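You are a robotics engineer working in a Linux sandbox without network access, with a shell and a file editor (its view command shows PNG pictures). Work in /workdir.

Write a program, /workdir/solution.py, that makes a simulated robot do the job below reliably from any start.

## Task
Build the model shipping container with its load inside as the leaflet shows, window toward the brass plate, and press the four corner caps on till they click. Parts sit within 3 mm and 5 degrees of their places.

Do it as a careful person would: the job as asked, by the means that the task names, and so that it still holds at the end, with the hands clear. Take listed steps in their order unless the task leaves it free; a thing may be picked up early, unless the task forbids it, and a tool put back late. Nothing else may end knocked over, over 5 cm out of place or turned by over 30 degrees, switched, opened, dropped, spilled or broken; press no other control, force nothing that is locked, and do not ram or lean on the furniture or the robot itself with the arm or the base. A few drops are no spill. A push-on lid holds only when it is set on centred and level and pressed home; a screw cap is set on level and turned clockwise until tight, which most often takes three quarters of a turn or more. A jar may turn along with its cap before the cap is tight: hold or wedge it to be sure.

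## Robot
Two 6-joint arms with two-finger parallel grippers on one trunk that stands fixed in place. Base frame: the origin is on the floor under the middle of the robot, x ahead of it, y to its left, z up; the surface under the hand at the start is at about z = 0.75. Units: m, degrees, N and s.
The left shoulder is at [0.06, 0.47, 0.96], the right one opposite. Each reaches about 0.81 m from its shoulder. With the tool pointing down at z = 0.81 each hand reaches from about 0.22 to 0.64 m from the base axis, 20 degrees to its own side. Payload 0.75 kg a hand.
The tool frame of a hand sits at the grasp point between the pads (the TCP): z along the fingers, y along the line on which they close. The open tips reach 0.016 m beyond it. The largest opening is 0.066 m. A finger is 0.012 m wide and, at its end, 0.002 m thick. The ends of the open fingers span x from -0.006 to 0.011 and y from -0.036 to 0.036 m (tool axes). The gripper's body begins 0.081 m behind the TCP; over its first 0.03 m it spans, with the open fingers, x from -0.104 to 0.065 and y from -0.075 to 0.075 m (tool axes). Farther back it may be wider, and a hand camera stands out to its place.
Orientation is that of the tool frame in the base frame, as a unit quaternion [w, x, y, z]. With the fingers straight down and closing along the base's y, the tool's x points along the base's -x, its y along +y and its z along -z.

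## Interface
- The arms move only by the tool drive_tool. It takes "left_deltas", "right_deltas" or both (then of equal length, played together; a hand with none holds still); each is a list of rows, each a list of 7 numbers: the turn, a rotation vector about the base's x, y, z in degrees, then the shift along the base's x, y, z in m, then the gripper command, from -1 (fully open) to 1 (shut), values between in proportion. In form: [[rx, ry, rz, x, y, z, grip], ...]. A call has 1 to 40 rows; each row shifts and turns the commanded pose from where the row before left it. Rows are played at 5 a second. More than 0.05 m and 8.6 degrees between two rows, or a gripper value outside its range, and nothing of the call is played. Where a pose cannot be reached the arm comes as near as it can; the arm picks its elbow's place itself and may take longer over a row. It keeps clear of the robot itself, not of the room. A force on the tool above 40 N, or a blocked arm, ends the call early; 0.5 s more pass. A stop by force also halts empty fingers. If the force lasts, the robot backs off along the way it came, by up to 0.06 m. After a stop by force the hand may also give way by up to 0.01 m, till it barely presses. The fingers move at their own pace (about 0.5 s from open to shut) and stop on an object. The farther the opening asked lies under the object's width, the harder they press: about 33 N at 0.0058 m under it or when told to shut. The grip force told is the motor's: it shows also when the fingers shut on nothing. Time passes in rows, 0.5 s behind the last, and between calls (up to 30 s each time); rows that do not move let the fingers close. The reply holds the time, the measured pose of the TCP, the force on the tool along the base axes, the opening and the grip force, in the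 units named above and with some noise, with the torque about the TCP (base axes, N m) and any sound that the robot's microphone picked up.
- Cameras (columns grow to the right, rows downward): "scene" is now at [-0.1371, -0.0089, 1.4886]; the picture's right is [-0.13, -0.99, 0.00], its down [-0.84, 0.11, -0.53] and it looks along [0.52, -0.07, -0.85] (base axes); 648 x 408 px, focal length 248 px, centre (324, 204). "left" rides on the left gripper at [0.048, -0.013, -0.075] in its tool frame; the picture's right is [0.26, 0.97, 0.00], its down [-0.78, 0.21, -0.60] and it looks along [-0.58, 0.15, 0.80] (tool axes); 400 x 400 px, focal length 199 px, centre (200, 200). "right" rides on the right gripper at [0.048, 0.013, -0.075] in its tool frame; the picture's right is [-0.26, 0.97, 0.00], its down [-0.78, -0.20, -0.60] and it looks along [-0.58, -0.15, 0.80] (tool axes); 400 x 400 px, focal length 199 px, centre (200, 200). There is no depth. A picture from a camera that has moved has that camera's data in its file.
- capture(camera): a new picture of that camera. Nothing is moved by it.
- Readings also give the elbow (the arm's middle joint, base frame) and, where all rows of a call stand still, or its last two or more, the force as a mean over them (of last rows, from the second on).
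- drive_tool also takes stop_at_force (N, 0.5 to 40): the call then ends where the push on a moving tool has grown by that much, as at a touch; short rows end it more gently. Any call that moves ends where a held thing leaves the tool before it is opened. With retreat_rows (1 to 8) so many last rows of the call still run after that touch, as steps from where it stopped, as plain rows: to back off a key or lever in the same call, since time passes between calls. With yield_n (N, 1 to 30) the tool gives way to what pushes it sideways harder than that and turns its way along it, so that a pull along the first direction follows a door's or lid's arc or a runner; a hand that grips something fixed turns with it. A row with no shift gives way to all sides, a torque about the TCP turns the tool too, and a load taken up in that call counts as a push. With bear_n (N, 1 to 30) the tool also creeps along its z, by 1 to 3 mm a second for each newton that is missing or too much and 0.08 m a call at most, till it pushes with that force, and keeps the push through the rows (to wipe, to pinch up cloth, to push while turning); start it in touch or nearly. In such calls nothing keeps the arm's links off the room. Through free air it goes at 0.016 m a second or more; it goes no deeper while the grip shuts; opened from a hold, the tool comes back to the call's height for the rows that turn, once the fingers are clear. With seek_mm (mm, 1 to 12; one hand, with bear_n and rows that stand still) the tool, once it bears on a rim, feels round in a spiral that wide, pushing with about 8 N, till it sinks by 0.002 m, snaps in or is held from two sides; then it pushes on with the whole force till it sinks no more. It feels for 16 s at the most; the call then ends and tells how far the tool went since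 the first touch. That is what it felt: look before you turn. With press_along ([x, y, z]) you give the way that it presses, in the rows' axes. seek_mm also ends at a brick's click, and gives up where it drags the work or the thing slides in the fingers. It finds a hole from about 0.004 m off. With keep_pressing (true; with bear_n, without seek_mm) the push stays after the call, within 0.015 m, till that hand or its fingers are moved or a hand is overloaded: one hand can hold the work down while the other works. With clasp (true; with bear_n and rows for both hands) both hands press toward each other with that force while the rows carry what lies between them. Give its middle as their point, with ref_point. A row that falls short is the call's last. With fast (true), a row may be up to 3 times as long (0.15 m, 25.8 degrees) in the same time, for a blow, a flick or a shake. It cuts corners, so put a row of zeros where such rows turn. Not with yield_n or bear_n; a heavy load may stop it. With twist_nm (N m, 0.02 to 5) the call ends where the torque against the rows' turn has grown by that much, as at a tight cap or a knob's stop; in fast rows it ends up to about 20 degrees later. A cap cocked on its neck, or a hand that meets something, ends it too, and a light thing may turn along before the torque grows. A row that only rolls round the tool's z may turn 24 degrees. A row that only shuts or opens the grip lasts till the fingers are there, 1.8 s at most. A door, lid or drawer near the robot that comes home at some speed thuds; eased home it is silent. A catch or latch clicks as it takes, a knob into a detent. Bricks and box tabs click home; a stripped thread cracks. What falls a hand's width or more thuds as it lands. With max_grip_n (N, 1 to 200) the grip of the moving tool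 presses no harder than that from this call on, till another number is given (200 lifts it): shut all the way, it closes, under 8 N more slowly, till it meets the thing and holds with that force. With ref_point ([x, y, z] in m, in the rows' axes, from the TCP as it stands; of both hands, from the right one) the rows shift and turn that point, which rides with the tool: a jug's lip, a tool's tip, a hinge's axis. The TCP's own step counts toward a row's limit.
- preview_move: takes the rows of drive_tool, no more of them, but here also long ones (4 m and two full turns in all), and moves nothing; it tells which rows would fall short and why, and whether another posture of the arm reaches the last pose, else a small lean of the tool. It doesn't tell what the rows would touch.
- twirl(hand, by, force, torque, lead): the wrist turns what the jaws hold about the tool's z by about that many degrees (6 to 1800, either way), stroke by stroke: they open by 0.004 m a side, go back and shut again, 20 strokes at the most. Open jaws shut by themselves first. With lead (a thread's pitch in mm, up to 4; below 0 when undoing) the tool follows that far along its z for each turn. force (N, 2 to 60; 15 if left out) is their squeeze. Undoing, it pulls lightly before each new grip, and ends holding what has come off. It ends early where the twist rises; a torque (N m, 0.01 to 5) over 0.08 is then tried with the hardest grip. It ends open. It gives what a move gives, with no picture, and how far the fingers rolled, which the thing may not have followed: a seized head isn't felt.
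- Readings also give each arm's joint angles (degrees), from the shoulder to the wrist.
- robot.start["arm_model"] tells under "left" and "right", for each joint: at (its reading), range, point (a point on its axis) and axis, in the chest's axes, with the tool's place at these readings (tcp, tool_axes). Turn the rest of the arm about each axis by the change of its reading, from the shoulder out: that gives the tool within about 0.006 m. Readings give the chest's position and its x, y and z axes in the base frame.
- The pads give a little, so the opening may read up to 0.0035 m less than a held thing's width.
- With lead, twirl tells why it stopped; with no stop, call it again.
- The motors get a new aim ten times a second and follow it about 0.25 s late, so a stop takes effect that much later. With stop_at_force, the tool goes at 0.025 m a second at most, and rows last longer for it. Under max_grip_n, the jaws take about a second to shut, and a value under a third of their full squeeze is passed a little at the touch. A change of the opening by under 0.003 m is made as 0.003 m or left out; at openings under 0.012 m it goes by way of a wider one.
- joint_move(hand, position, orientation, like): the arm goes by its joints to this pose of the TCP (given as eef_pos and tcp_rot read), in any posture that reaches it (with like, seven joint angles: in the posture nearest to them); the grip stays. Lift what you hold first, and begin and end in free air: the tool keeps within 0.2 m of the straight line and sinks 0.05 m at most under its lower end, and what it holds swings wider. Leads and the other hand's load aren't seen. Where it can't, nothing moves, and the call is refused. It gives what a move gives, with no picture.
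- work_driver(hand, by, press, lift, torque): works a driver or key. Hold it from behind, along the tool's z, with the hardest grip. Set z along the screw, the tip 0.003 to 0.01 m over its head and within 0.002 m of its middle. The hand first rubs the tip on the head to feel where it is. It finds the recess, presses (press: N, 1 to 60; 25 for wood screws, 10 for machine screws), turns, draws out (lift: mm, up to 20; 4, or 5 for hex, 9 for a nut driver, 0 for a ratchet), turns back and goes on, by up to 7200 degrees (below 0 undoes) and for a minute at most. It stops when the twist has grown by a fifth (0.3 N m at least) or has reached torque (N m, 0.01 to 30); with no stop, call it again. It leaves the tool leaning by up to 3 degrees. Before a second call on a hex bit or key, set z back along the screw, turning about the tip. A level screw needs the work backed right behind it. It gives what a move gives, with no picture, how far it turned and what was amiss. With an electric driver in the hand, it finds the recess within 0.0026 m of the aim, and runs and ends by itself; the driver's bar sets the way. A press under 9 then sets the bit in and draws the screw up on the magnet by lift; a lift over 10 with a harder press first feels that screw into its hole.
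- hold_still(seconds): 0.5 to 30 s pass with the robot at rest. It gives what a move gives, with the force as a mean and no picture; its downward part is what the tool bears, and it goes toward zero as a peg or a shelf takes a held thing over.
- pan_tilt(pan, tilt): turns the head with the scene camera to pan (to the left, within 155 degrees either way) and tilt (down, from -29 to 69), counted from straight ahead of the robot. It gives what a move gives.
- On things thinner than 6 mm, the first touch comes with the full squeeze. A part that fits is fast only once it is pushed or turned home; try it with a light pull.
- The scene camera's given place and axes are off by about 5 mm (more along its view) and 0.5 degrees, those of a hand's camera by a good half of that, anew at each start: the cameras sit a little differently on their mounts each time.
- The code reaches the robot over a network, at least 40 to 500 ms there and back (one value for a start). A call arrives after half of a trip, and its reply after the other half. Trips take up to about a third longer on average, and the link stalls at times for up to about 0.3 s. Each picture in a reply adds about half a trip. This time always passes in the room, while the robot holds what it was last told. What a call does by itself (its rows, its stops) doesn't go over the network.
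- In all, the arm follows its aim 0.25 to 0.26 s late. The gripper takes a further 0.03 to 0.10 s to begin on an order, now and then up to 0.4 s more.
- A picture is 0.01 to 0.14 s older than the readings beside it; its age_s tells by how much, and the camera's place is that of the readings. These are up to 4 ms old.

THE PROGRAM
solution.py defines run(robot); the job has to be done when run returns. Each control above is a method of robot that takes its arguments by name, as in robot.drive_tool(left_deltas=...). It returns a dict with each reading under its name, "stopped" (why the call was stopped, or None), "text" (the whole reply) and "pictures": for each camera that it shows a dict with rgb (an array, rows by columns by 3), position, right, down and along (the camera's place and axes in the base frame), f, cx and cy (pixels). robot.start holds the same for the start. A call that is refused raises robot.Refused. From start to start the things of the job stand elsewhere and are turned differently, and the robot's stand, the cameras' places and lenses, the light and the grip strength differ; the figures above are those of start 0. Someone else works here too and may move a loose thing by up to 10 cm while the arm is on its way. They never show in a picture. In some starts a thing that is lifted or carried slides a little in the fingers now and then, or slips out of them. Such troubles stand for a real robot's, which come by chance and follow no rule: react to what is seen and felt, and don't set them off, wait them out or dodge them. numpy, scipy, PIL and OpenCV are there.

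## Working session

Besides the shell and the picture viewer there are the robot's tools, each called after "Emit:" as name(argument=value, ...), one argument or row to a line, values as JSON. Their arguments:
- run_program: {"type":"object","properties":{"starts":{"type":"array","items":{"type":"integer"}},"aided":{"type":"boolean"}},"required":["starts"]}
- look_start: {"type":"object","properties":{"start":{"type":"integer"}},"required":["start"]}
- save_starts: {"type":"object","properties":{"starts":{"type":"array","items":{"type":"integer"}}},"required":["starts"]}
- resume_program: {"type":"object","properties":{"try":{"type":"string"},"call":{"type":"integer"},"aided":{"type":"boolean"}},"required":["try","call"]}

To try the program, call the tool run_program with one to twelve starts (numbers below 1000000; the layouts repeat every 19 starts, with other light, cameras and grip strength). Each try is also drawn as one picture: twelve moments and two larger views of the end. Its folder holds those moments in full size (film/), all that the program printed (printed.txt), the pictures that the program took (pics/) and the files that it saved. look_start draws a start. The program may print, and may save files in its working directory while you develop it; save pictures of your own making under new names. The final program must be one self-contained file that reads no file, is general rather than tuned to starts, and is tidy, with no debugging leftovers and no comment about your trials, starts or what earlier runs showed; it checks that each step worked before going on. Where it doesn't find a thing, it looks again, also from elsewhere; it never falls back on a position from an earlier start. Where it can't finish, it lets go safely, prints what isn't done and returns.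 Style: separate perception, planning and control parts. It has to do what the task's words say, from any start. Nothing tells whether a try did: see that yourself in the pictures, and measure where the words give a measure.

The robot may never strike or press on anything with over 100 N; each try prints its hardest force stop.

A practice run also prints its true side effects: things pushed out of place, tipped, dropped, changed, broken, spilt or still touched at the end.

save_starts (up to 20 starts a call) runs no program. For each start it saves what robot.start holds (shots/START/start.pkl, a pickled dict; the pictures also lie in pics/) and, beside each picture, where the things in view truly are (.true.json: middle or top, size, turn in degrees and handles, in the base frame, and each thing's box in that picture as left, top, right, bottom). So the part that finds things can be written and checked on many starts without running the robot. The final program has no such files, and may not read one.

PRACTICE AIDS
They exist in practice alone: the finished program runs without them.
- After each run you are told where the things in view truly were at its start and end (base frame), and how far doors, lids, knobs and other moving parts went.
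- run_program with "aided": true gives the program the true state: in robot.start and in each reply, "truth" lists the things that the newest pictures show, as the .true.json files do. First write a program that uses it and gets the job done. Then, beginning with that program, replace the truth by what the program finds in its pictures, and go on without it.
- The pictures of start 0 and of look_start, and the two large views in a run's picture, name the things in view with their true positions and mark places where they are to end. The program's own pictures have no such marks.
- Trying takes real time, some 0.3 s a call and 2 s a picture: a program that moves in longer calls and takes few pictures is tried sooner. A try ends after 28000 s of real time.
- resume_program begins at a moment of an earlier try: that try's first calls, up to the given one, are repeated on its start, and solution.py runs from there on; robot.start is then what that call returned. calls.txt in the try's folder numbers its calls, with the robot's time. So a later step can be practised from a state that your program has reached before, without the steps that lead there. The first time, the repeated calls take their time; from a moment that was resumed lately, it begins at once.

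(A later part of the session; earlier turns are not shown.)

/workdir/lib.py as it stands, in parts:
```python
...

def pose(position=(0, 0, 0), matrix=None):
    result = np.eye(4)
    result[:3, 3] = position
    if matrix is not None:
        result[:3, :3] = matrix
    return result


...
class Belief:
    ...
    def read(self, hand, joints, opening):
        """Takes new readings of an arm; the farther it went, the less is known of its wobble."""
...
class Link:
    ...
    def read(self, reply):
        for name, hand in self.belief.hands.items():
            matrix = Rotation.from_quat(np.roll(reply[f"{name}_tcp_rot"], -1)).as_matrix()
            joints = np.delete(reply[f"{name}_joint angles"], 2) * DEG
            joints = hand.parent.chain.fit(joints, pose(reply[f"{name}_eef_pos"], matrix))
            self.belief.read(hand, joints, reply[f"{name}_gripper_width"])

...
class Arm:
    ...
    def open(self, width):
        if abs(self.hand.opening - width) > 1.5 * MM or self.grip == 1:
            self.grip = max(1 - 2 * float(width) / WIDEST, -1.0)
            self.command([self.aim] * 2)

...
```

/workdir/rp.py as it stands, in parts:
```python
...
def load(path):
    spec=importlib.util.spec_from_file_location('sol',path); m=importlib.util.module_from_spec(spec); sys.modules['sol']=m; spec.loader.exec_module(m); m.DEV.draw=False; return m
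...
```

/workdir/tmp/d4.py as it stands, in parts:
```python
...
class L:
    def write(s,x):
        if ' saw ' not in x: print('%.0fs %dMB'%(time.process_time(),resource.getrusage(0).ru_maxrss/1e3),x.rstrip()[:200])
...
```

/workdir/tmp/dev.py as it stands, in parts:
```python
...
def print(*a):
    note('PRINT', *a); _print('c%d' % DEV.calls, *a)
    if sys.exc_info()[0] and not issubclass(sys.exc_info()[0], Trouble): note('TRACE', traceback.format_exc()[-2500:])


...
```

Emit:
run_program(
  starts=[100,101,102,103,104,105,106,107,108,109,110,111],
  aided=false,
)

```text
start 100: the program ran to its end; ended at 1919 s after 740 calls; force stops 0; side effects: none; picture: runs/025_start100/film.png
truly, at the start (base frame, m): model plinth middle [0.443, -0.156, 0.811], turned -19.0 degrees; model pallet middle [0.309, 0.227, 0.77], turned 147.0 degrees; model pallet middle [0.287, 0.124, 0.77], turned 173.0 degrees; model pallet middle [0.414, -0.377, 0.77], turned -100.0 degrees; model fruit bin middle [0.361, 0.022, 0.778], turned 27.0 degrees; model fruit bin middle [0.395, -0.449, 0.778], turned -89.0 degrees; model marble block middle [0.417, -0.557, 0.785], turned -143.0 degrees; model drum middle [0.242, -0.334, 0.768], turned -91.0 degrees; corner post middle [0.421, 0.239, 0.804], turned -93.0 degrees; corner post middle [0.467, -0.551, 0.804], turned -89.0 degrees; corner post middle [0.418, 0.186, 0.804], turned -93.0 degrees; corner post middle [0.466, -0.481, 0.804], turned -89.0 degrees; long ribbed wall middle [0.565, -0.45, 0.796], turned -89.0 degrees; short ribbed wall middle [0.41, 0.051, 0.796], turned -93.0 degrees; door panel middle [0.464, -0.376, 0.796], turned -89.0 degrees; window panel middle [0.515, -0.451, 0.796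], turned -89.0 degrees
truly, at the end (base frame, m): model plinth middle [0.357, -0.077, 0.811], turned -15.0 degrees; corner post middle [0.237, -0.089, 0.815], turned -15.0 degrees; corner post middle [0.259, -0.007, 0.815], turned 165.0 degrees; short ribbed wall middle [0.248, -0.048, 0.815], turned -105.0 degrees; container roof middle [0.357, -0.077, 0.869], turned -15.0 degrees; corner cap middle [0.259, -0.006, 0.87], turned 155.0 degrees; corner cap middle [0.477, -0.065, 0.87], turned 81.0 degrees; corner cap middle [0.237, -0.089, 0.87], turned -54.0 degrees; corner cap middle [0.455, -0.148, 0.87], turned 23.0 degrees; right model board middle [0.435, -0.452, 0.763], turned -89.0 degrees
The container is built.

start 101: the program ran to its end; ended at 1843 s after 807 calls; force stops 0; side effects: none; picture: runs/025_start101/film.png
truly, at the start (base frame, m): model plinth middle [0.464, -0.118, 0.811], turned 2.0 degrees; model pallet middle [0.322, 0.263, 0.77], turned 52.0 degrees; model pallet middle [0.329, 0.168, 0.77], turned -76.0 degrees; model pallet middle [0.367, -0.31, 0.766], turned -89.0 degrees; model fruit bin middle [0.309, 0.074, 0.778], turned -177.0 degrees; model fruit bin middle [0.406, -0.423, 0.778], turned -163.0 degrees; model marble block middle [0.388, -0.532, 0.785], turned -90.0 degrees; model drum middle [0.282, -0.344, 0.786], turned -157.0 degrees; corner post middle [0.419, 0.254, 0.804], turned -90.0 degrees; corner post middle [0.458, -0.55, 0.804], turned -90.0 degrees; corner post middle [0.42, 0.201, 0.804], turned -90.0 degrees; corner post middle [0.458, -0.48, 0.804], turned -90.0 degrees; long ribbed wall middle [0.558, -0.45, 0.796], turned -90.0 degrees; short ribbed wall middle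 [0.42, 0.066, 0.796], turned -90.0 degrees; door panel middle [0.458, -0.375, 0.796], turned -90.0 degrees; window panel middle [0.508, -0.45, 0.796], turned -90.0 degrees
truly, at the end (base frame, m): model plinth middle [0.353, -0.068, 0.811], turned -22.0 degrees; corner post middle [0.232, -0.065, 0.815], turned 158.0 degrees; corner post middle [0.442, -0.15, 0.815], turned -21.0 degrees; corner post middle [0.265, 0.014, 0.815], turned 158.0 degrees; corner post middle [0.474, -0.07, 0.815], turned -22.0 degrees; long ribbed wall middle [0.369, -0.028, 0.815], turned 158.0 degrees; short ribbed wall middle [0.249, -0.026, 0.815], turned -112.0 degrees; window panel middle [0.338, -0.107, 0.815], turned 158.0 degrees; container roof middle [0.353, -0.068, 0.869], turned 158.0 degrees; corner cap middle [0.265, 0.014, 0.87], turned -138.0 degrees; corner cap middle [0.233, -0.066, 0.87], turned 65.0 degrees; corner cap middle [0.442, -0.15, 0.87], turned -18.0 degrees; corner cap middle [0.474, -0.07, 0.87], turned 173.0 degrees; right model board middle [0.429, -0.45, 0.763], turned -90.0 degrees
The container is built.

start 102: the program ran to its end; ended at 1743 s after 746 calls; force stops 0; side effects: none; picture: runs/025_start102/film.png
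truly, at the start (base frame, m): model plinth middle [0.491, -0.009, 0.811], turned -4.0 degrees; model pallet middle [0.34, 0.338, 0.767], turned -99.0 degrees; model pallet middle [0.404, 0.218, 0.77], turned -76.0 degrees; model pallet middle [0.438, -0.258, 0.77], turned -90.0 degrees; model fruit bin middle [0.311, 0.133, 0.772], turned 66.0 degrees; model fruit bin middle [0.438, -0.346, 0.778], turned -90.0 degrees; model marble block middle [0.442, -0.408, 0.785], turned 113.0 degrees; model drum middle [0.278, -0.279, 0.768], turned 87.0 degrees; corner post middle [0.479, 0.35, 0.804], turned -95.0 degrees; corner post middle [0.508, -0.45, 0.804], turned -90.0 degrees; corner post middle [0.475, 0.297, 0.804], turned -95.0 degrees; corner post middle [0.508, -0.38, 0.804], turned -90.0 degrees; long ribbed wall middle [0.608, -0.35, 0.796], turned -90.0 degrees; short ribbed wall middle [0.464, 0.162, 0.796], turned -95.0 degrees; door panel middle [0.508, -0.275, 0.796], turned -90.0 degrees; window panel middle [0.558, -0.35, 0.796], turned -90.0 degrees
truly, at the end (base frame, m): model plinth middle [0.4, -0.062, 0.811], turned -25.0 degrees; corner post middle [0.316, 0.024, 0.815], turned -115.0 degrees; corner post middle [0.52, -0.071, 0.815], turned -25.0 degrees; corner post middle [0.279, -0.053, 0.815], turned -115.0 degrees; corner post middle [0.485, -0.149, 0.815], turned -25.0 degrees; long ribbed wall middle [0.418, -0.023, 0.815], turned 155.0 degrees; short ribbed wall middle [0.298, -0.015, 0.815], turned -115.0 degrees; window panel middle [0.382, -0.1, 0.815], turned 155.0 degrees; container roof middle [0.4, -0.063, 0.869], turned -25.0 degrees; corner cap middle [0.316, 0.024, 0.87], turned -103.0 degrees; corner cap middle [0.279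, -0.053, 0.87], turned -6.0 degrees; corner cap middle [0.484, -0.149, 0.87], turned 126.0 degrees; corner cap middle [0.52, -0.071, 0.87], turned 123.0 degrees; right model board middle [0.48, -0.351, 0.763], turned -90.0 degrees; left model board middle [0.492, 0.24, 0.763], turned -94.0 degrees
The container is built.

start 103: the program ran to its end; ended at 1635 s after 738 calls; force stops 0; side effects: none; picture: runs/025_start103/film.png
truly, at the start (base frame, m): model plinth middle [0.501, -0.056, 0.811], turned 14.0 degrees; model pallet middle [0.325, 0.355, 0.77], turned 15.0 degrees; model pallet middle [0.364, 0.249, 0.77], turned -88.0 degrees; model pallet middle [0.438, -0.275, 0.77], turned 176.0 degrees; model fruit bin middle [0.339, 0.118, 0.778], turned -10.0 degrees; model fruit bin middle [0.438, -0.346, 0.778], turned -90.0 degrees; model marble block middle [0.438, -0.432, 0.785], turned -90.0 degrees; model drum middle [0.285, -0.397, 0.768], turned -87.0 degrees; corner post middle [0.441, 0.355, 0.804], turned -88.0 degrees; corner post middle [0.508, -0.45, 0.804], turned -90.0 degrees; corner post middle [0.443, 0.302, 0.804], turned -88.0 degrees; corner post middle [0.508, -0.38, 0.804], turned -90.0 degrees; long ribbed wall middle [0.608, -0.35, 0.796], turned -90.0 degrees; short ribbed wall middle [0.446, 0.167, 0.796], turned -88.0 degrees; door panel middle [0.508, -0.275, 0.796], turned -90.0 degrees; window panel middle [0.558, -0.35, 0.796], turned -90.0 degrees
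truly, at the end (base frame, m): model plinth middle [0.397, -0.072, 0.811], turned -16.0 degrees; corner post middle [0.301, 0.0, 0.815], turned -106.0 degrees; corner post middle [0.518, -0.063, 0.815], turned -16.0 degrees; corner post middle [0.277, -0.082, 0.815], turned 164.0 degrees; long ribbed wall middle [0.409, -0.031, 0.815], turned 164.0 degrees; short ribbed wall middle [0.289, -0.041, 0.815], turned -106.0 degrees; container roof middle [0.397, -0.072, 0.869], turned 164.0 degrees; corner cap middle [0.301, 0.0, 0.87], turned -125.0 degrees; corner cap middle [0.518, -0.062, 0.87], turned -180.0 degrees; corner cap middle [0.277, -0.083, 0.87], turned 147.0 degrees; corner cap middle [0.494, -0.145, 0.87], turned -88.0 degrees; right model board middle [0.479, -0.351, 0.763], turned -91.0 degrees; left model board middle [0.464, 0.248, 0.763], turned -88.0 degrees
The container is built.

start 104: the program ran to its end; ended at 1884 s after 770 calls; force stops 0; side effects: none; picture: runs/025_start104/film.png
truly, at the start (base frame, m): model plinth middle [0.493, -0.15, 0.811], turned -90.0 degrees; model pallet middle [0.35, 0.234, 0.77], turned -25.0 degrees; model pallet middle [0.378, 0.154, 0.77], turned -90.0 degrees; model pallet middle [0.318, -0.31, 0.766], turned 114.0 degrees; model fruit bin middle [0.318, 0.055, 0.775], turned 37.0 degrees; model fruit bin middle [0.425, -0.465, 0.778], turned 92.0 degrees; model marble block middle [0.432, -0.554, 0.785], turned 27.0 degrees; model drum middle [0.375, -0.386, 0.786], turned -93.0 degrees; corner post middle [0.458, 0.258, 0.804], turned -90.0 degrees; corner post middle [0.508, -0.55, 0.804], turned -90.0 degrees; corner post middle [0.458, 0.205, 0.804], turned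 -90.0 degrees; corner post middle [0.508, -0.48, 0.804], turned -90.0 degrees; long ribbed wall middle [0.608, -0.45, 0.796], turned -90.0 degrees; short ribbed wall middle [0.458, 0.07, 0.796], turned -90.0 degrees; door panel middle [0.508, -0.375, 0.796], turned -90.0 degrees; window panel middle [0.558, -0.45, 0.796], turned -90.0 degrees
truly, at the end (base frame, m): model plinth middle [0.341, -0.131, 0.811], turned -85.0 degrees; model pallet middle [0.34, -0.131, 0.776], turned 5.0 degrees; model pallet middle [0.335, -0.067, 0.776], turned -175.0 degrees; model pallet middle [0.346, -0.195, 0.776], turned 5.0 degrees; model fruit bin middle [0.334, -0.068, 0.795], turned -175.0 degrees; model marble block middle [0.341, -0.13, 0.802], turned 95.0 degrees; model drum middle [0.346, -0.194, 0.803], turned -54.0 degrees; corner post middle [0.308, -0.247, 0.815], turned -85.0 degrees; corner post middle [0.288, -0.022, 0.815], turned -175.0 degrees; corner post middle [0.394, -0.239, 0.815], turned -85.0 degrees; door panel middle [0.352, -0.242, 0.815], turned -175.0 degrees; window panel middle [0.298, -0.134, 0.815], turned -85.0 degrees; container roof middle [0.341, -0.13, 0.869], turned -85.0 degrees; corner cap middle [0.288, -0.022, 0.87], turned 61.0 degrees; corner cap middle [0.374, -0.014, 0.87], turned -123.0 degrees; corner cap middle [0.308, -0.247, 0.87], turned -126.0 degrees
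The container is built.

start 105: the program ran to its end; ended at 1736 s after 689 calls; force stops 0; side effects: none; picture: runs/025_start105/film.png
truly, at the start (base frame, m): model plinth middle [0.505, 0.055, 0.811], turned -97.0 degrees; model pallet middle [0.335, 0.431, 0.769], turned 66.0 degrees; model pallet middle [0.356, 0.335, 0.77], turned -23.0 degrees; model pallet middle [0.434, -0.154, 0.77], turned -88.0 degrees; model fruit bin middle [0.57, 0.268, 0.778], turned 83.0 degrees; model fruit bin middle [0.456, -0.253, 0.778], turned 93.0 degrees; model marble block middle [0.462, -0.33, 0.785], turned -60.0 degrees; model drum middle [0.354, -0.218, 0.786], turned -125.0 degrees; corner post middle [0.469, 0.457, 0.804], turned -91.0 degrees; corner post middle [0.512, -0.343, 0.804], turned -88.0 degrees; corner post middle [0.468, 0.404, 0.804], turned -91.0 degrees; corner post middle [0.509, -0.273, 0.804], turned -88.0 degrees; long ribbed wall middle [0.608, -0.239, 0.796], turned -88.0 degrees; short ribbed wall middle [0.466, 0.269, 0.796], turned -91.0 degrees; door panel middle [0.505, -0.168, 0.796], turned -88.0 degrees; window panel middle [0.558, -0.241, 0.796], turned -88.0 degrees
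truly, at the end (base frame, m): model plinth middle [0.326, 0.032, 0.811], turned -89.0 degrees; model pallet middle [0.326, 0.032, 0.776], turned 91.0 degrees; model pallet middle [0.324, 0.096, 0.776], turned -89.0 degrees; model pallet middle [0.326, -0.032, 0.776], turned 1.0 degrees; model fruit bin middle [0.324, 0.096, 0.795], turned -179.0 degrees; model marble block middle [0.326, 0.032, 0.802], turned 1.0 degrees; corner post middle [0.281, 0.144, 0.815], turned -179.0 degrees; corner post middle [0.284, -0.082, 0.815], turned 1.0 degrees; window panel middle [0.283, 0.031, 0.815], turned -89.0 degrees; container roof middle [0.325, 0.032, 0.869], turned 91.0 degrees; corner cap middle [0.367, 0.145, 0.87], turned 94.0 degrees; corner cap middle [0.37, -0.081, 0.87], turned 92.0 degrees; corner cap middle [0.281, 0.144, 0.87], turned 111.0 degrees; corner cap middle [0.284, -0.082, 0.87], turned 92.0 degrees; left model board middle [0.488, 0.349, 0.763], turned -91.0 degrees; right model board middle [0.48, -0.244, 0.763], turned -88.0 degrees
Trouble: the right arm was stopped (stopped in row 8 (right hand): the held thing left the tool; the commanded pose is now the measured one).
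The container is built.

start 106: the program ran to its end; ended at 1766 s after 733 calls; force stops 0; side effects: none; picture: runs/025_start106/film.png
truly, at the start (base frame, m): model plinth middle [0.526, -0.05, 0.811], turned 57.0 degrees; model pallet middle [0.359, 0.374, 0.77], turned -2.0 degrees; model pallet middle [0.378, 0.254, 0.77], turned -90.0 degrees; model pallet middle [0.422, -0.267, 0.77], turned -89.0 degrees; model fruit bin middle [0.313, 0.107, 0.772], turned -49.0 degrees; model fruit bin middle [0.423, -0.355, 0.778], turned -89.0 degrees; model marble block middle [0.425, -0.441, 0.785], turned -89.0 degrees; model drum middle [0.344, -0.288, 0.786], turned 109.0 degrees; corner post middle [0.458, 0.358, 0.804], turned -90.0 degrees; corner post middle [0.495, -0.458, 0.804], turned -89.0 degrees; corner post middle [0.458, 0.305, 0.804], turned -90.0 degrees; corner post middle [0.494, -0.388, 0.804], turned -89.0 degrees; long ribbed wall middle [0.593, -0.356, 0.796], turned -89.0 degrees; short ribbed wall middle [0.458, 0.17, 0.796], turned -90.0 degrees; door panel middle [0.492, -0.283, 0.796], turned -89.0 degrees; window panel middle [0.543, -0.357, 0.796], turned -89.0 degrees
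truly, at the end (base frame, m): model plinth middle [0.319, -0.095, 0.811], turned 95.0 degrees; corner post middle [0.351, 0.022, 0.815], turned -175.0 degrees; corner post middle [0.287, -0.211, 0.815], turned -85.0 degrees; corner post middle [0.266, 0.014, 0.815], turned -175.0 degrees; long ribbed wall middle [0.276, -0.099, 0.815], turned -85.0 degrees; door panel middle [0.309, 0.017, 0.815], turned -175.0 degrees; container roof middle [0.319, -0.094, 0.869], turned -85.0 degrees; corner cap middle [0.352, 0.022, 0.87], turned -40.0 degrees; corner cap middle [0.266, 0.014, 0.87], turned 92.0 degrees; corner cap middle [0.287, -0.211, 0.87], turned -153.0 degrees; corner cap middle [0.372, -0.203, 0.87], turned -148.0 degrees; right model board middle [0.465, -0.359, 0.763], turned -89.0 degrees; left model board middle [0.478, 0.25, 0.763], turned -90.0 degrees
The container is built.

start 107: the program ran to its end; ended at 1839 s after 744 calls; force stops 0; side effects: none; picture: runs/025_start107/film.png
truly, at the start (base frame, m): model plinth middle [0.497, -0.054, 0.811], turned -91.0 degrees; model pallet middle [0.364, 0.372, 0.77], turned -146.0 degrees; model pallet middle [0.383, 0.288, 0.77], turned 83.0 degrees; model pallet middle [0.443, -0.272, 0.77], turned -84.0 degrees; model fruit bin middle [0.328, 0.15, 0.778], turned -158.0 degrees; model fruit bin middle [0.436, -0.341, 0.778], turned 85.0 degrees; model marble block middle [0.474, -0.404, 0.785], turned -112.0 degrees; model drum middle [0.335, -0.252, 0.786], turned 76.0 degrees; corner post middle [0.455, 0.357, 0.804], turned -92.0 degrees; corner post middle [0.534, -0.455, 0.804], turned -84.0 degrees; corner post middle [0.454, 0.304, 0.804], turned -92.0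 degrees; corner post middle [0.526, -0.385, 0.804], turned -84.0 degrees; long ribbed wall middle [0.622, -0.345, 0.796], turned -84.0 degrees; short ribbed wall middle [0.45, 0.169, 0.796], turned -92.0 degrees; door panel middle [0.514, -0.281, 0.796], turned -84.0 degrees; window panel middle [0.572, -0.35, 0.796], turned -84.0 degrees
truly, at the end (base frame, m): model plinth middle [0.357, -0.037, 0.811], turned -70.0 degrees; model pallet middle [0.335, 0.023, 0.776], turned -160.0 degrees; model pallet middle [0.357, -0.037, 0.776], turned 20.0 degrees; model pallet middle [0.38, -0.096, 0.776], turned -70.0 degrees; model fruit bin middle [0.335, 0.023, 0.795], turned 110.0 degrees; corner post middle [0.358, 0.085, 0.815], turned -160.0 degrees; corner post middle [0.355, -0.157, 0.815], turned -70.0 degrees; corner post middle [0.278, 0.054, 0.815], turned -160.0 degrees; corner post middle [0.437, -0.127, 0.815], turned -70.0 degrees; long ribbed wall middle [0.398, -0.022, 0.815], turned -70.0 degrees; window panel middle [0.317, -0.051, 0.815], turned -70.0 degrees; container roof middle [0.357, -0.037, 0.869], turned -70.0 degrees; corner cap middle [0.359, 0.084, 0.87], turned 138.0 degrees; corner cap middle [0.436, -0.128, 0.87], turned -67.0 degrees; corner cap middle [0.356, -0.157, 0.87], turned 131.0 degrees; corner cap middle [0.278, 0.055, 0.87], turned -75.0 degrees
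The container is built.

start 108: the program ran to its end; ended at 1639 s after 743 calls; force stops 0; side effects: none; picture: runs/025_start108/film.png
truly, at the start (base frame, m): model plinth middle [0.492, -0.058, 0.811], turned -93.0 degrees; model pallet middle [0.33, 0.322, 0.768], turned -113.0 degrees; model pallet middle [0.325, 0.206, 0.769], turned 64.0 degrees; model pallet middle [0.337, -0.313, 0.77], turned -70.0 degrees; model fruit bin middle [0.306, 0.111, 0.772], turned 126.0 degrees; model fruit bin middle [0.438, -0.346, 0.778], turned -90.0 degrees; model marble block middle [0.43, -0.433, 0.785], turned 83.0 degrees; model drum middle [0.373, -0.172, 0.768], turned 3.0 degrees; corner post middle [0.466, 0.343, 0.804], turned -93.0 degrees; corner post middle [0.508, -0.45, 0.804], turned -90.0 degrees; corner post middle [0.463, 0.29, 0.804], turned -93.0 degrees; corner post middle [0.508, -0.38, 0.804], turned -90.0 degrees; long ribbed wall middle [0.608, -0.35, 0.796], turned -90.0 degrees; short ribbed wall middle [0.456, 0.156, 0.796], turned -93.0 degrees; door panel middle [0.508, -0.275, 0.796], turned -90.0 degrees; window panel middle [0.558, -0.35, 0.796], turned -90.0 degrees
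truly, at the end (base frame, m): model plinth middle [0.411, -0.054, 0.811], turned -66.0 degrees; model pallet middle [0.411, -0.053, 0.776], turned 25.0 degrees; model pallet middle [0.384, 0.004, 0.776], turned 25.0 degrees; model pallet middle [0.437, -0.112, 0.776], turned -66.0 degrees; model fruit bin middle [0.385, 0.004, 0.795], turned -65.0 degrees; model marble block middle [0.412, -0.052, 0.802], turned 115.0 degrees; model drum middle [0.437, -0.112, 0.803], turned 75.0 degrees; corner post middle [0.403, 0.067, 0.815], turned -155.0 degrees; corner post middle [0.418, -0.174, 0.815], turned -66.0 degrees; corner post middle [0.325, 0.032, 0.815], turned -155.0 degrees; corner post middle [0.497, -0.138, 0.815], turned -66.0 degrees; short ribbed wall middle [0.364, 0.049, 0.815], turned 24.0 degrees; window panel middle [0.372, -0.071, 0.815], turned -66.0 degrees; container roof middle [0.411, -0.054, 0.869], turned -66.0 degrees; corner cap middle [0.403, 0.067, 0.87], turned -13.0 degrees; corner cap middle [0.325, 0.031, 0.87], turned -109.0 degrees
The container is built.

start 109: the program ran to its end; ended at 1750 s after 801 calls; force stops 0; side effects: none; picture: runs/025_start109/film.png
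truly, at the start (base frame, m): model plinth middle [0.501, 0.016, 0.811], turned 26.0 degrees; model pallet middle [0.34, 0.486, 0.768], turned 27.0 degrees; model pallet middle [0.406, 0.306, 0.77], turned -12.0 degrees; model pallet middle [0.412, -0.187, 0.77], turned -75.0 degrees; model fruit bin middle [0.322, 0.192, 0.766], turned 170.0 degrees; model fruit bin middle [0.426, -0.263, 0.778], turned -136.0 degrees; model marble block middle [0.424, -0.332, 0.785], turned -90.0 degrees; model drum middle [0.334, -0.185, 0.786], turned 99.0 degrees; corner post middle [0.458, 0.458, 0.804], turned -90.0 degrees; corner post middle [0.494, -0.351, 0.804], turned -90.0 degrees; corner post middle [0.458, 0.405, 0.804], turned -90.0 degrees; corner post middle [0.494, -0.281, 0.804], turned -90.0 degrees; long ribbed wall middle [0.594, -0.252, 0.796], turned -90.0 degrees; short ribbed wall middle [0.458, 0.27, 0.796], turned -90.0 degrees; door panel middle [0.495, -0.176, 0.796], turned -90.0 degrees; window panel middle [0.544, -0.251, 0.796], turned -90.0 degrees
truly, at the end (base frame, m): model plinth middle [0.358, -0.027, 0.811], turned -2.0 degrees; corner post middle [0.472, 0.012, 0.815], turned -2.0 degrees; corner post middle [0.243, -0.065, 0.815], turned -92.0 degrees; corner post middle [0.246, 0.02, 0.815], turned -92.0 degrees; long ribbed wall middle [0.359, 0.016, 0.815], turned 178.0 degrees; short ribbed wall middle [0.245, -0.023, 0.815], turned -92.0 degrees; container roof middle [0.357, -0.026, 0.869], turned -2.0 degrees; corner cap middle [0.472, 0.012, 0.87], turned -81.0 degrees; corner cap middle [0.246, 0.02, 0.87], turned -99.0 degrees; corner cap middle [0.243, -0.066, 0.87], turned 7.0 degrees; corner cap middle [0.469, -0.074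, 0.87], turned 153.0 degrees; left model board middle [0.478, 0.35, 0.763], turned -90.0 degrees; right model board middle [0.466, -0.25, 0.763], turned -90.0 degrees
The container is built.

start 110: the program ran to its end; ended at 1772 s after 745 calls; force stops 0; side effects: none; picture: runs/025_start110/film.png
truly, at the start (base frame, m): model plinth middle [0.521, -0.049, 0.811], turned -99.0 degrees; model pallet middle [0.335, 0.364, 0.77], turned 51.0 degrees; model pallet middle [0.34, 0.252, 0.77], turned 73.0 degrees; model pallet middle [0.466, -0.248, 0.77], turned 96.0 degrees; model fruit bin middle [0.309, 0.134, 0.772], turned 171.0 degrees; model fruit bin middle [0.438, -0.346, 0.778], turned -90.0 degrees; model marble block middle [0.438, -0.432, 0.785], turned -90.0 degrees; model drum middle [0.361, -0.224, 0.786], turned -29.0 degrees; corner post middle [0.458, 0.358, 0.804], turned -90.0 degrees; corner post middle [0.508, -0.45, 0.804], turned -90.0 degrees; corner post middle [0.458, 0.305, 0.804], turned -90.0 degrees; corner post middle [0.508, -0.38, 0.804], turned -90.0 degrees; long ribbed wall middle [0.608, -0.35, 0.796], turned -90.0 degrees; short ribbed wall middle [0.458, 0.17, 0.796], turned -90.0 degrees; door panel middle [0.508, -0.275, 0.796], turned -90.0 degrees; window panel middle [0.558, -0.35, 0.796], turned -90.0 degrees
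truly, at the end (base frame, m): model plinth middle [0.4, -0.054, 0.811], turned -58.0 degrees; model pallet middle [0.4, -0.054, 0.776], turned -58.0 degrees; model pallet middle [0.367, 0.001, 0.776], turned 32.0 degrees; model pallet middle [0.434, -0.108, 0.776], turned 122.0 degrees; model fruit bin middle [0.367, 0.001, 0.795], turned -58.0 degrees; model marble block middle [0.4, -0.054, 0.802], turned -58.0 degrees; corner post middle [0.304, 0.019, 0.815], turned -148.0 degrees; corner post middle [0.496, -0.127, 0.815], turned -58.0 degrees; corner post middle [0.377, 0.065, 0.815], turned -148.0 degrees; corner post middle [0.423, -0.172, 0.815], turned -59.0 degrees; long ribbed wall middle [0.437, -0.031, 0.815], turned -58.0 degrees; short ribbed wall middle [0.34, 0.043, 0.815], turned 32.0 degrees; window panel middle [0.363, -0.077, 0.815], turned -58.0 degrees; container roof middle [0.4, -0.054, 0.869], turned -59.0 degrees; corner cap middle [0.377, 0.065, 0.87], turned 100.0 degrees; corner cap middle [0.423, -0.172, 0.87], turned 133.0 degrees
The container is built.

start 111: the program ran to its end; ended at 1709 s after 729 calls; force stops 0; side effects: none; picture: runs/025_start111/film.png
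truly, at the start (base frame, m): model plinth middle [0.503, -0.01, 0.811], turned -23.0 degrees; model pallet middle [0.34, 0.398, 0.77], turned 104.0 degrees; model pallet middle [0.334, 0.29, 0.77], turned -72.0 degrees; model pallet middle [0.465, -0.209, 0.77], turned -18.0 degrees; model fruit bin middle [0.358, 0.175, 0.778], turned 67.0 degrees; model fruit bin middle [0.439, -0.286, 0.778], turned -92.0 degrees; model marble block middle [0.436, -0.372, 0.785], turned -92.0 degrees; model drum middle [0.363, -0.196, 0.786], turned -92.0 degrees; corner post middle [0.434, 0.389, 0.804], turned -90.0 degrees; corner post middle [0.506, -0.392, 0.804], turned -92.0 degrees; corner post middle [0.435, 0.336, 0.804], turned -90.0 degrees; corner post middle [0.508, -0.322, 0.804], turned -92.0 degrees; long ribbed wall middle [0.609, -0.295, 0.796], turned -92.0 degrees; short ribbed wall middle [0.435, 0.201, 0.796], turned -90.0 degrees; door panel middle [0.511, -0.217, 0.796], turned -92.0 degrees; window panel middle [0.559, -0.294, 0.796], turned -92.0 degrees
truly, at the end (base frame, m): model plinth middle [0.399, -0.049, 0.811], turned -13.0 degrees; corner post middle [0.299, 0.019, 0.815], turned 167.0 degrees; corner post middle [0.279, -0.064, 0.815], turned 167.0 degrees; short ribbed wall middle [0.289, -0.023, 0.815], turned -103.0 degrees; container roof middle [0.399, -0.049, 0.869], turned -13.0 degrees; corner cap middle [0.299, 0.019, 0.87], turned -47.0 degrees; corner cap middle [0.498, -0.117, 0.87], turned -64.0 degrees; corner cap middle [0.279, -0.065, 0.87], turned 118.0 degrees; corner cap middle [0.518, -0.033, 0.87], turned -62.0 degrees; left model board middle [0.455, 0.281, 0.763], turned -90.0 degrees; right model board middle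 [0.48, -0.291, 0.763], turned -92.0 degrees
The container is built.
```

```bash
cd /workdir; cat tmp/m024.py | head -70; ls runs/025_start100 runs/025_start100/film; cmp solution.py runs/025_start100/solution.py && echo same
```

```text
import numpy as np
D={
88:"P 342 -49 -86|pallet 342 -48 776 94|pallet 338 15 776 4|pallet 345 -112 776 4|bin 338 16 795 -176|marble 342 -48 802 4|drum 345 -112 803 91|post 292 61 815 -177|post 306 -164 815 3|window 299 -51 815 -86|roof 341 -49 869 -87|cap 378 67 870 0|cap 392 -159 870 0|cap 306 -164 870 0|cap 292 61 870 0",
89:"P 414 -55 -65|pallet 415 -55 776 25|pallet 387 2 776 25|pallet 441 -114 776 -65|bin 387 3 795 -65|marble 415 -54 802 115|post 406 65 815 -155|post 422 -176 815 -66|post 329 30 815 -155|post 500 -140 815 -65|long 453 -37 815 -65|short 367 47 815 25|window 375 -73 815 -65|roof 415 -56 869 -65|cap 407 65 870 0|cap 328 29 870 0",
90:"P 388 -1 6|post 272 29 815 -174|post 497 53 815 -174|post 281 -55 815 6|long 384 41 815 -174|short 276 -13 815 -84|roof 388 -1 869 6|cap 496 53 870 0|cap 271 30 870 0|cap 280 -56 870 0",
91:"P 393 -59 -87|pallet 393 -59 776 -87|pallet 389 5 776 3|pallet 396 -123 776 93|bin 389 4 795 3|marble 393 -59 802 3|drum 395 -123 803 0|post 344 51 815 -177|post 356 -174 815 -87|window 350 -61 815 -87|roof 392 -59 869 -87|cap 429 56 870 0|cap 356 -174 870 0|cap 344 52 870 0|cap 442 -169 870 0",
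92:"P 395 -51 -7|post 288 4 815 173|post 512 -22 815 83|post 278 -81 815 174|long 400 -9 815 173|short 283 -38 815 -96|roof 395 -51 869 173|cap 288 4 870 0|cap 502 -107 870 0|cap 278 -81 870 0|cap 512 -22 870 0",
93:"P 347 -90 -88|pallet 347 -90 776 2|pallet 344 -26 776 -88|pallet 350 -154 776 93|bin 345 -26 795 2|marble 347 -89 802 2|post 300 21 815 -178|post 309 -204 815 2|window 304 -92 815 -88|roof 347 -90 869 -88|cap 386 25 870 0|cap 395 -201 870 0|cap 309 -205 870 0|cap 300 21 870 0",
94:"P 379 -85 -74|pallet 379 -85 776 -74|pallet 360 -24 776 -74|pallet 396 -147 776 -74|bin 361 -24 795 -74|marble 379 -84 802 16|drum 396 -146 803 0|post 388 35 815 -164|post 452 -181 815 -74|post 306 11 815 -164|post 369 -205 815 -74|short 347 23 815 16|door 410 -193 815 -164|window 338 -97 815 -74|roof 379 -86 869 -74|cap 388 35 870 0",
95:"P 381 -41 -72|pallet 361 20 776 -71|pallet 381 -42 776 18|pallet 401 -102 776 -71|bin 361 20 795 -71|marble 381 -41 802 -72|drum 401 -103 803 0|post 386 80 815 -161|post 458 -134 815 -71|post 305 52 815 -161|post 376 -162 815 -72|long 422 -28 815 -72|window 341 -55 815 -72|roof 381 -41 869 -72|cap 387 80 870 0|cap 305 52 870 0",
96:"P 401 -60 -14|post 280 -75 815 166|post 520 -46 815 166|post 302 8 815 166|long 411 -19 815 166|short 291 -33 815 -104|roof 401 -61 869 -14|cap 301 8 870 0|cap 281 -75 870 0|cap 500 -129 870 0|cap 521 -46 870 0",
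97:"P 389 -15 6|post 497 38 815 5|post 281 -69 815 6|post 273 16 815 -175|long 385 27 815 -174|short 277 -27 815 -85|roof 388 -15 869 6|cap 497 39 870 0|cap 281 -69 870 0|cap 272 16 870 0|cap 506 -47 870 0",
98:"P 290 -122 -93|pallet 289 -123 776 87|pallet 293 -59 776 -92|pallet 287 -186 776 -3|bin 293 -59 795 177|marble 290 -122 802 87|post 252 -8 815 177|post 327 -237 815 -93|post 241 -233 815 -93|window 247 -120 815 -93|roof 290 -122 869 -93|cap 252 -7 870 0|cap 242 -233 870 0|cap 338 -11 870 0|cap 328 -237 870 0",
99:"P 366 -47 -97|pallet 366 -46 776 -7|pallet 373 16 776 83|pallet 358 -111 776 -7|bin 373 17 795 -7|marble 366 -46 802 -7|drum 359 -110 803 0|post 337 70 815 173|post 310 -154 815 -7|window 323 -42 815 -97|roof 366 -48 869 83|cap 337 70 870 0|cap 310 -154 870 0|cap 396 -164 870 0"}
R=[(x,y) for x in(-113,113) for y in(-43,43)]
NOM={'pallet':[(-64,0),(0,0),(64,0)],'bin':[(-64,0)],'marble':[(0,0)],'drum':[(64,0)],'post':R,'short':[(-113,0)],'long':[(0,43)],'door':[(113,0)],'window':[(0,-43)],'roof':[(0,0)],'cap':R}
for s,t in D.items():
    it=[x.split() for x in t.split('|')]; P=np.array(it[0][1:],float); e=[];a=[]
    for k,*v in it[1:]:
        v=np.array(v,float); q=complex(*(v[:2]-P[:2]))*np.exp(-1j*np.radians(P[2]))
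        e.append(min(abs(q-complex(*n)) for n in NOM[k])); a.append(0 if k in('cap','drum') else abs((v[3]-P[2]+45)%90-45))
    print(s,len(e),'parts in view; worst %.1f mm %.0f deg'%(max(e),max(a)),'caps listed',sum(k[0]=='cap' for k in it))
runs/025_start100:
calls.txt
film
film.png
pics
printed.txt
solution.py

runs/025_start100/film:
00_0s.png
01_54s.png
02_93s.png
03_186s.png
04_303s.png
05_427s.png
06_658s.png
07_869s.png
08_1076s.png
09_1329s.png
10_1553s.png
11_1919s.png
same
```

```bash
cd /workdir && python3 - <<'EOF'
src=open('tmp/m024.py').read()
tail=src[src.index('R=[(x,y)'):]
head='''import numpy as np
D={
100:"P 357 -77 -15|post 237 -89 815 -15|post 259 -7 815 165|short 248 -48 815 -105|roof 357 -77 869 -15|cap 259 -6 870 0|cap 477 -65 870 0|cap 237 -89 870 0|cap 455 -148 870 0",
101:"P 353 -68 -22|post 232 -65 815 158|post 442 -150 815 -21|post 265 14 815 158|post 474 -70 815 -22|long 369 -28 815 158|short 249 -26 815 -112|window 338 -107 815 158|roof 353 -68 869 158|cap 265 14 870 0|cap 233 -66 870 0|cap 442 -150 870 0|cap 474 -70 870 0",
102:"P 400 -62 -25|post 316 24 815 -115|post 520 -71 815 -25|post 279 -53 815 -115|post 485 -149 815 -25|long 418 -23 815 155|short 298 -15 815 -115|window 382 -100 815 155|roof 400 -63 869 -25|cap 316 24 870 0|cap 279 -53 870 0|cap 484 -149 870 0|cap 520 -71 870 0",
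103:"P 397 -72 -16|post 301 0 815 -106|post 518 -63 815 -16|post 277 -82 815 164|long 409 -31 815 164|short 289 -41 815 -106|roof 397 -72 869 164|cap 301 0 870 0|cap 518 -62 870 0|cap 277 -83 870 0|cap 494 -145 870 0",
104:"P 341 -131 -85|pallet 340 -131 776 5|pallet 335 -67 776 -175|pallet 346 -195 776 5|bin 334 -68 795 -175|marble 341 -130 802 95|drum 346 -194 803 0|post 308 -247 815 -85|post 288 -22 815 -175|post 394 -239 815 -85|door 352 -242 815 -175|window 298 -134 815 -85|roof 341 -130 869 -85|cap 288 -22 870 0|cap 374 -14 870 0|cap 308 -247 870 0",
105:"P 326 32 -89|pallet 326 32 776 91|pallet 324 96 776 -89|pallet 326 -32 776 1|bin 324 96 795 -179|marble 326 32 802 1|post 281 144 815 -179|post 284 -82 815 1|window 283 31 815 -89|roof 325 32 869 91|cap 367 145 870 0|cap 370 -81 870 0|cap 281 144 870 0|cap 284 -82 870 0",
106:"P 319 -95 95|post 351 22 815 -175|post 287 -211 815 -85|post 266 14 815 -175|long 276 -99 815 -85|door 309 17 815 -175|roof 319 -94 869 -85|cap 352 22 870 0|cap 266 14 870 0|cap 287 -211 870 0|cap 372 -203 870 0",
107:"P 357 -37 -70|pallet 335 23 776 -160|pallet 357 -37 776 20|pallet 380 -96 776 -70|bin 335 23 795 110|post 358 85 815 -160|post 355 -157 815 -70|post 278 54 815 -160|post 437 -127 815 -70|long 398 -22 815 -70|window 317 -51 815 -70|roof 357 -37 869 -70|cap 359 84 870 0|cap 436 -128 870 0|cap 356 -157 870 0|cap 278 55 870 0",
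108:"P 411 -54 -66|pallet 411 -53 776 25|pallet 384 4 776 25|pallet 437 -112 776 -66|bin 385 4 795 -65|marble 412 -52 802 115|drum 437 -112 803 0|post 403 67 815 -155|post 418 -174 815 -66|post 325 32 815 -155|post 497 -138 815 -66|short 364 49 815 24|window 372 -71 815 -66|roof 411 -54 869 -66|cap 403 67 870 0|cap 325 31 870 0",
109:"P 358 -27 -2|post 472 12 815 -2|post 243 -65 815 -92|post 246 20 815 -92|long 359 16 815 178|short 245 -23 815 -92|roof 357 -26 869 -2|cap 472 12 870 0|cap 246 20 870 0|cap 243 -66 870 0|cap 469 -74 870 0",
110:"P 400 -54 -58|pallet 400 -54 776 -58|pallet 367 1 776 32|pallet 434 -108 776 122|bin 367 1 795 -58|marble 400 -54 802 -58|post 304 19 815 -148|post 496 -127 815 -58|post 377 65 815 -148|post 423 -172 815 -59|long 437 -31 815 -58|short 340 43 815 32|window 363 -77 815 -58|roof 400 -54 869 -59|cap 377 65 870 0|cap 423 -172 870 0",
111:"P 399 -49 -13|post 299 19 815 167|post 279 -64 815 167|short 289 -23 815 -103|roof 399 -49 869 -13|cap 299 19 870 0|cap 498 -117 870 0|cap 279 -65 870 0|cap 518 -33 870 0"}
'''
open('tmp/m025.py','w').write(head+tail)
EOF
python3 tmp/m025.py
for s in $(seq 100 111); do echo "$s snaps: $(grep -ci 'snap\|click' runs/025_start$s/calls.txt) thuds: $(grep -ci 'thud\|crack' runs/025_start$s/calls.txt) pics $(ls runs/025_start$s/pics/*.png | wc -l)"; done; tail -5 runs/025_start105/calls.txt; grep -n -i "left the tool\|stopped" runs/025_start105/calls.txt | head; python3 -c "
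from PIL import Image
print(Image.open('/workdir/runs/025_start100/film.png').size, Image.open('/workdir/runs/025_start100/film/11_1919s.png').size)"
```

```text
100 8 parts in view; worst 0.8 mm 0 deg caps listed 4
101 12 parts in view; worst 1.4 mm 1 deg caps listed 4
102 12 parts in view; worst 1.0 mm 0 deg caps listed 4
103 10 parts in view; worst 1.3 mm 0 deg caps listed 4
104 15 parts in view; worst 1.9 mm 0 deg caps listed 3
105 13 parts in view; worst 1.2 mm 0 deg caps listed 4
106 10 parts in view; worst 1.2 mm 0 deg caps listed 4
107 15 parts in view; worst 1.8 mm 0 deg caps listed 4
108 15 parts in view; worst 2.2 mm 1 deg caps listed 2
109 10 parts in view; worst 1.4 mm 0 deg caps listed 4
110 15 parts in view; worst 1.2 mm 1 deg caps listed 2
111 8 parts in view; worst 1.6 mm 0 deg caps listed 4
100 snaps: 0 thuds: 0 pics 199
101 snaps: 0 thuds: 0 pics 233
102 snaps: 0 thuds: 0 pics 199
103 snaps: 0 thuds: 0 pics 201
104 snaps: 0 thuds: 0 pics 210
105 snaps: 0 thuds: 0 pics 186
106 snaps: 0 thuds: 0 pics 197
107 snaps: 0 thuds: 0 pics 197
108 snaps: 0 thuds: 0 pics 203
109 snaps: 0 thuds: 0 pics 206
110 snaps: 0 thuds: 0 pics 198
111 snaps: 0 thuds: 0 pics 196
685 1721.0 s drive_tool
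686 1722.4 s drive_tool
687 1725.5 s drive_tool
688 1730.8 s drive_tool
689 1735.6 s drive_tool
(1280, 1000) (640, 400)
```

View /workdir/runs/025_start105/film.png

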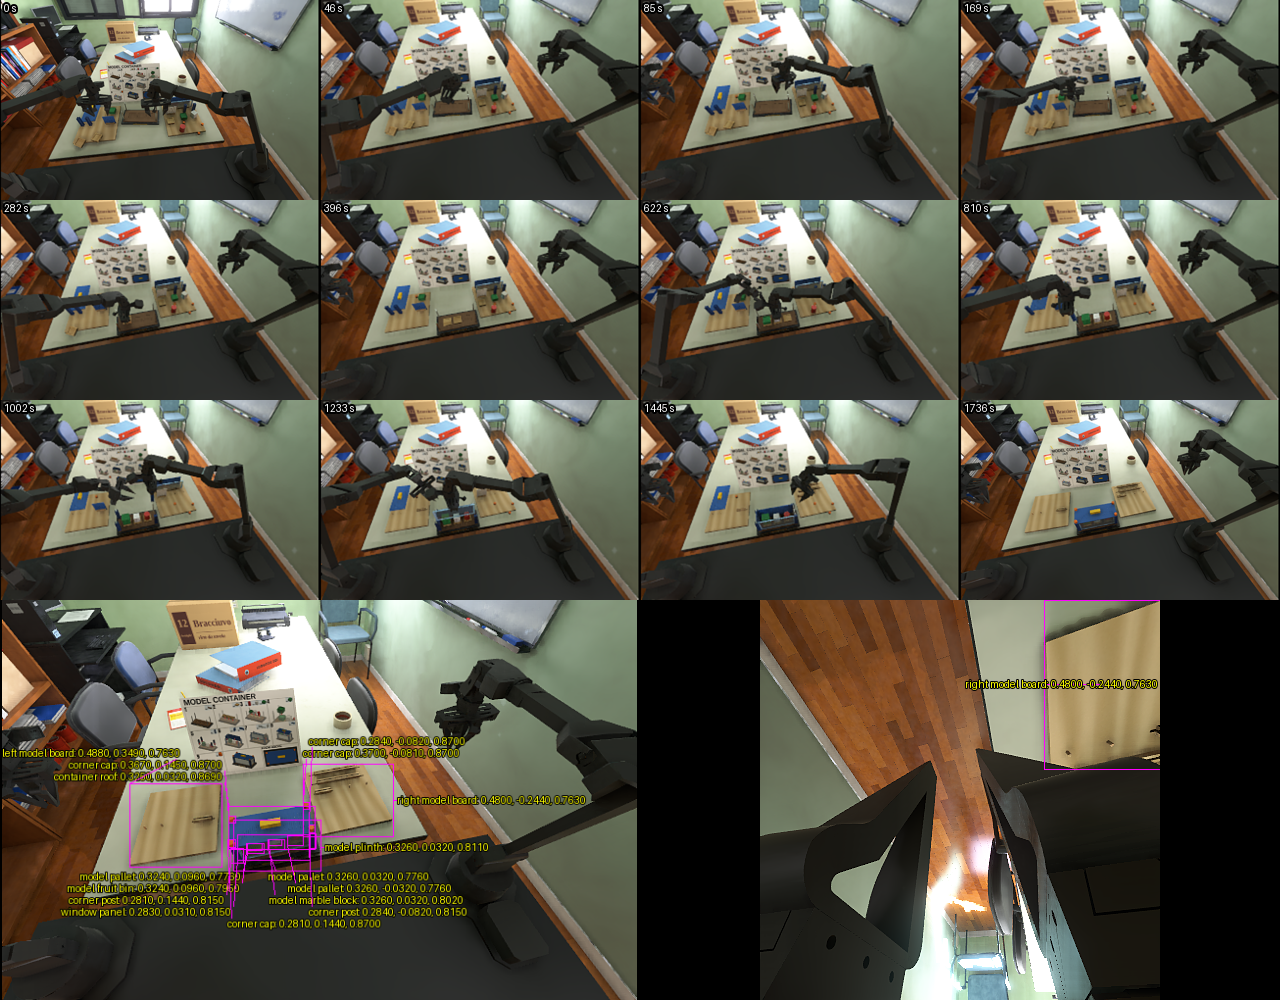

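```bash
cd /workdir && ls runs/025_start100/pics | tail -6; python3 - <<'EOF'
import cv2, glob, numpy as np, json
END={100:(357,-77),101:(353,-68),102:(400,-62),103:(397,-72),104:(341,-131),105:(326,32),106:(319,-95),107:(357,-37),108:(411,-54),109:(358,-27),110:(400,-54),111:(399,-49)}
tiles=[]
for s in range(100,112):
    f=sorted(glob.glob(f'runs/025_start{s}/film/*.png'))[-1]; im=cv2.imread(f)
    d=json.load(open(sorted(glob.glob(f'runs/025_start{s}/pics/*scene.json'))[-1]))
    p=np.array([*END[s],840])/1e3-np.array(d['position']); z=p@d['along']; k=im.shape[1]/648
    u=int((d['cx']+d['f']*(p@d['right'])/z)*k); v=int((d['cy']+d['f']*(p@d['down'])/z)*k)
    pad=cv2.copyMakeBorder(im,200,200,200,200,cv2.BORDER_CONSTANT)
    t=cv2.resize(pad[v+200-60:v+200+60,u+200-80:u+200+80],None,fx=2.6,fy=2.6,interpolation=cv2.INTER_CUBIC)
    cv2.putText(t,str(s),(5,22),0,0.8,(0,255,255),2); tiles.append(t)
cv2.imwrite('tmp/end025.png',np.vstack([np.hstack(tiles[i:i+4]) for i in (0,4,8)]))
EOF
```

```text
790_left.json
790_left.png
794_right.json
794_right.png
795_left.json
795_left.png
```

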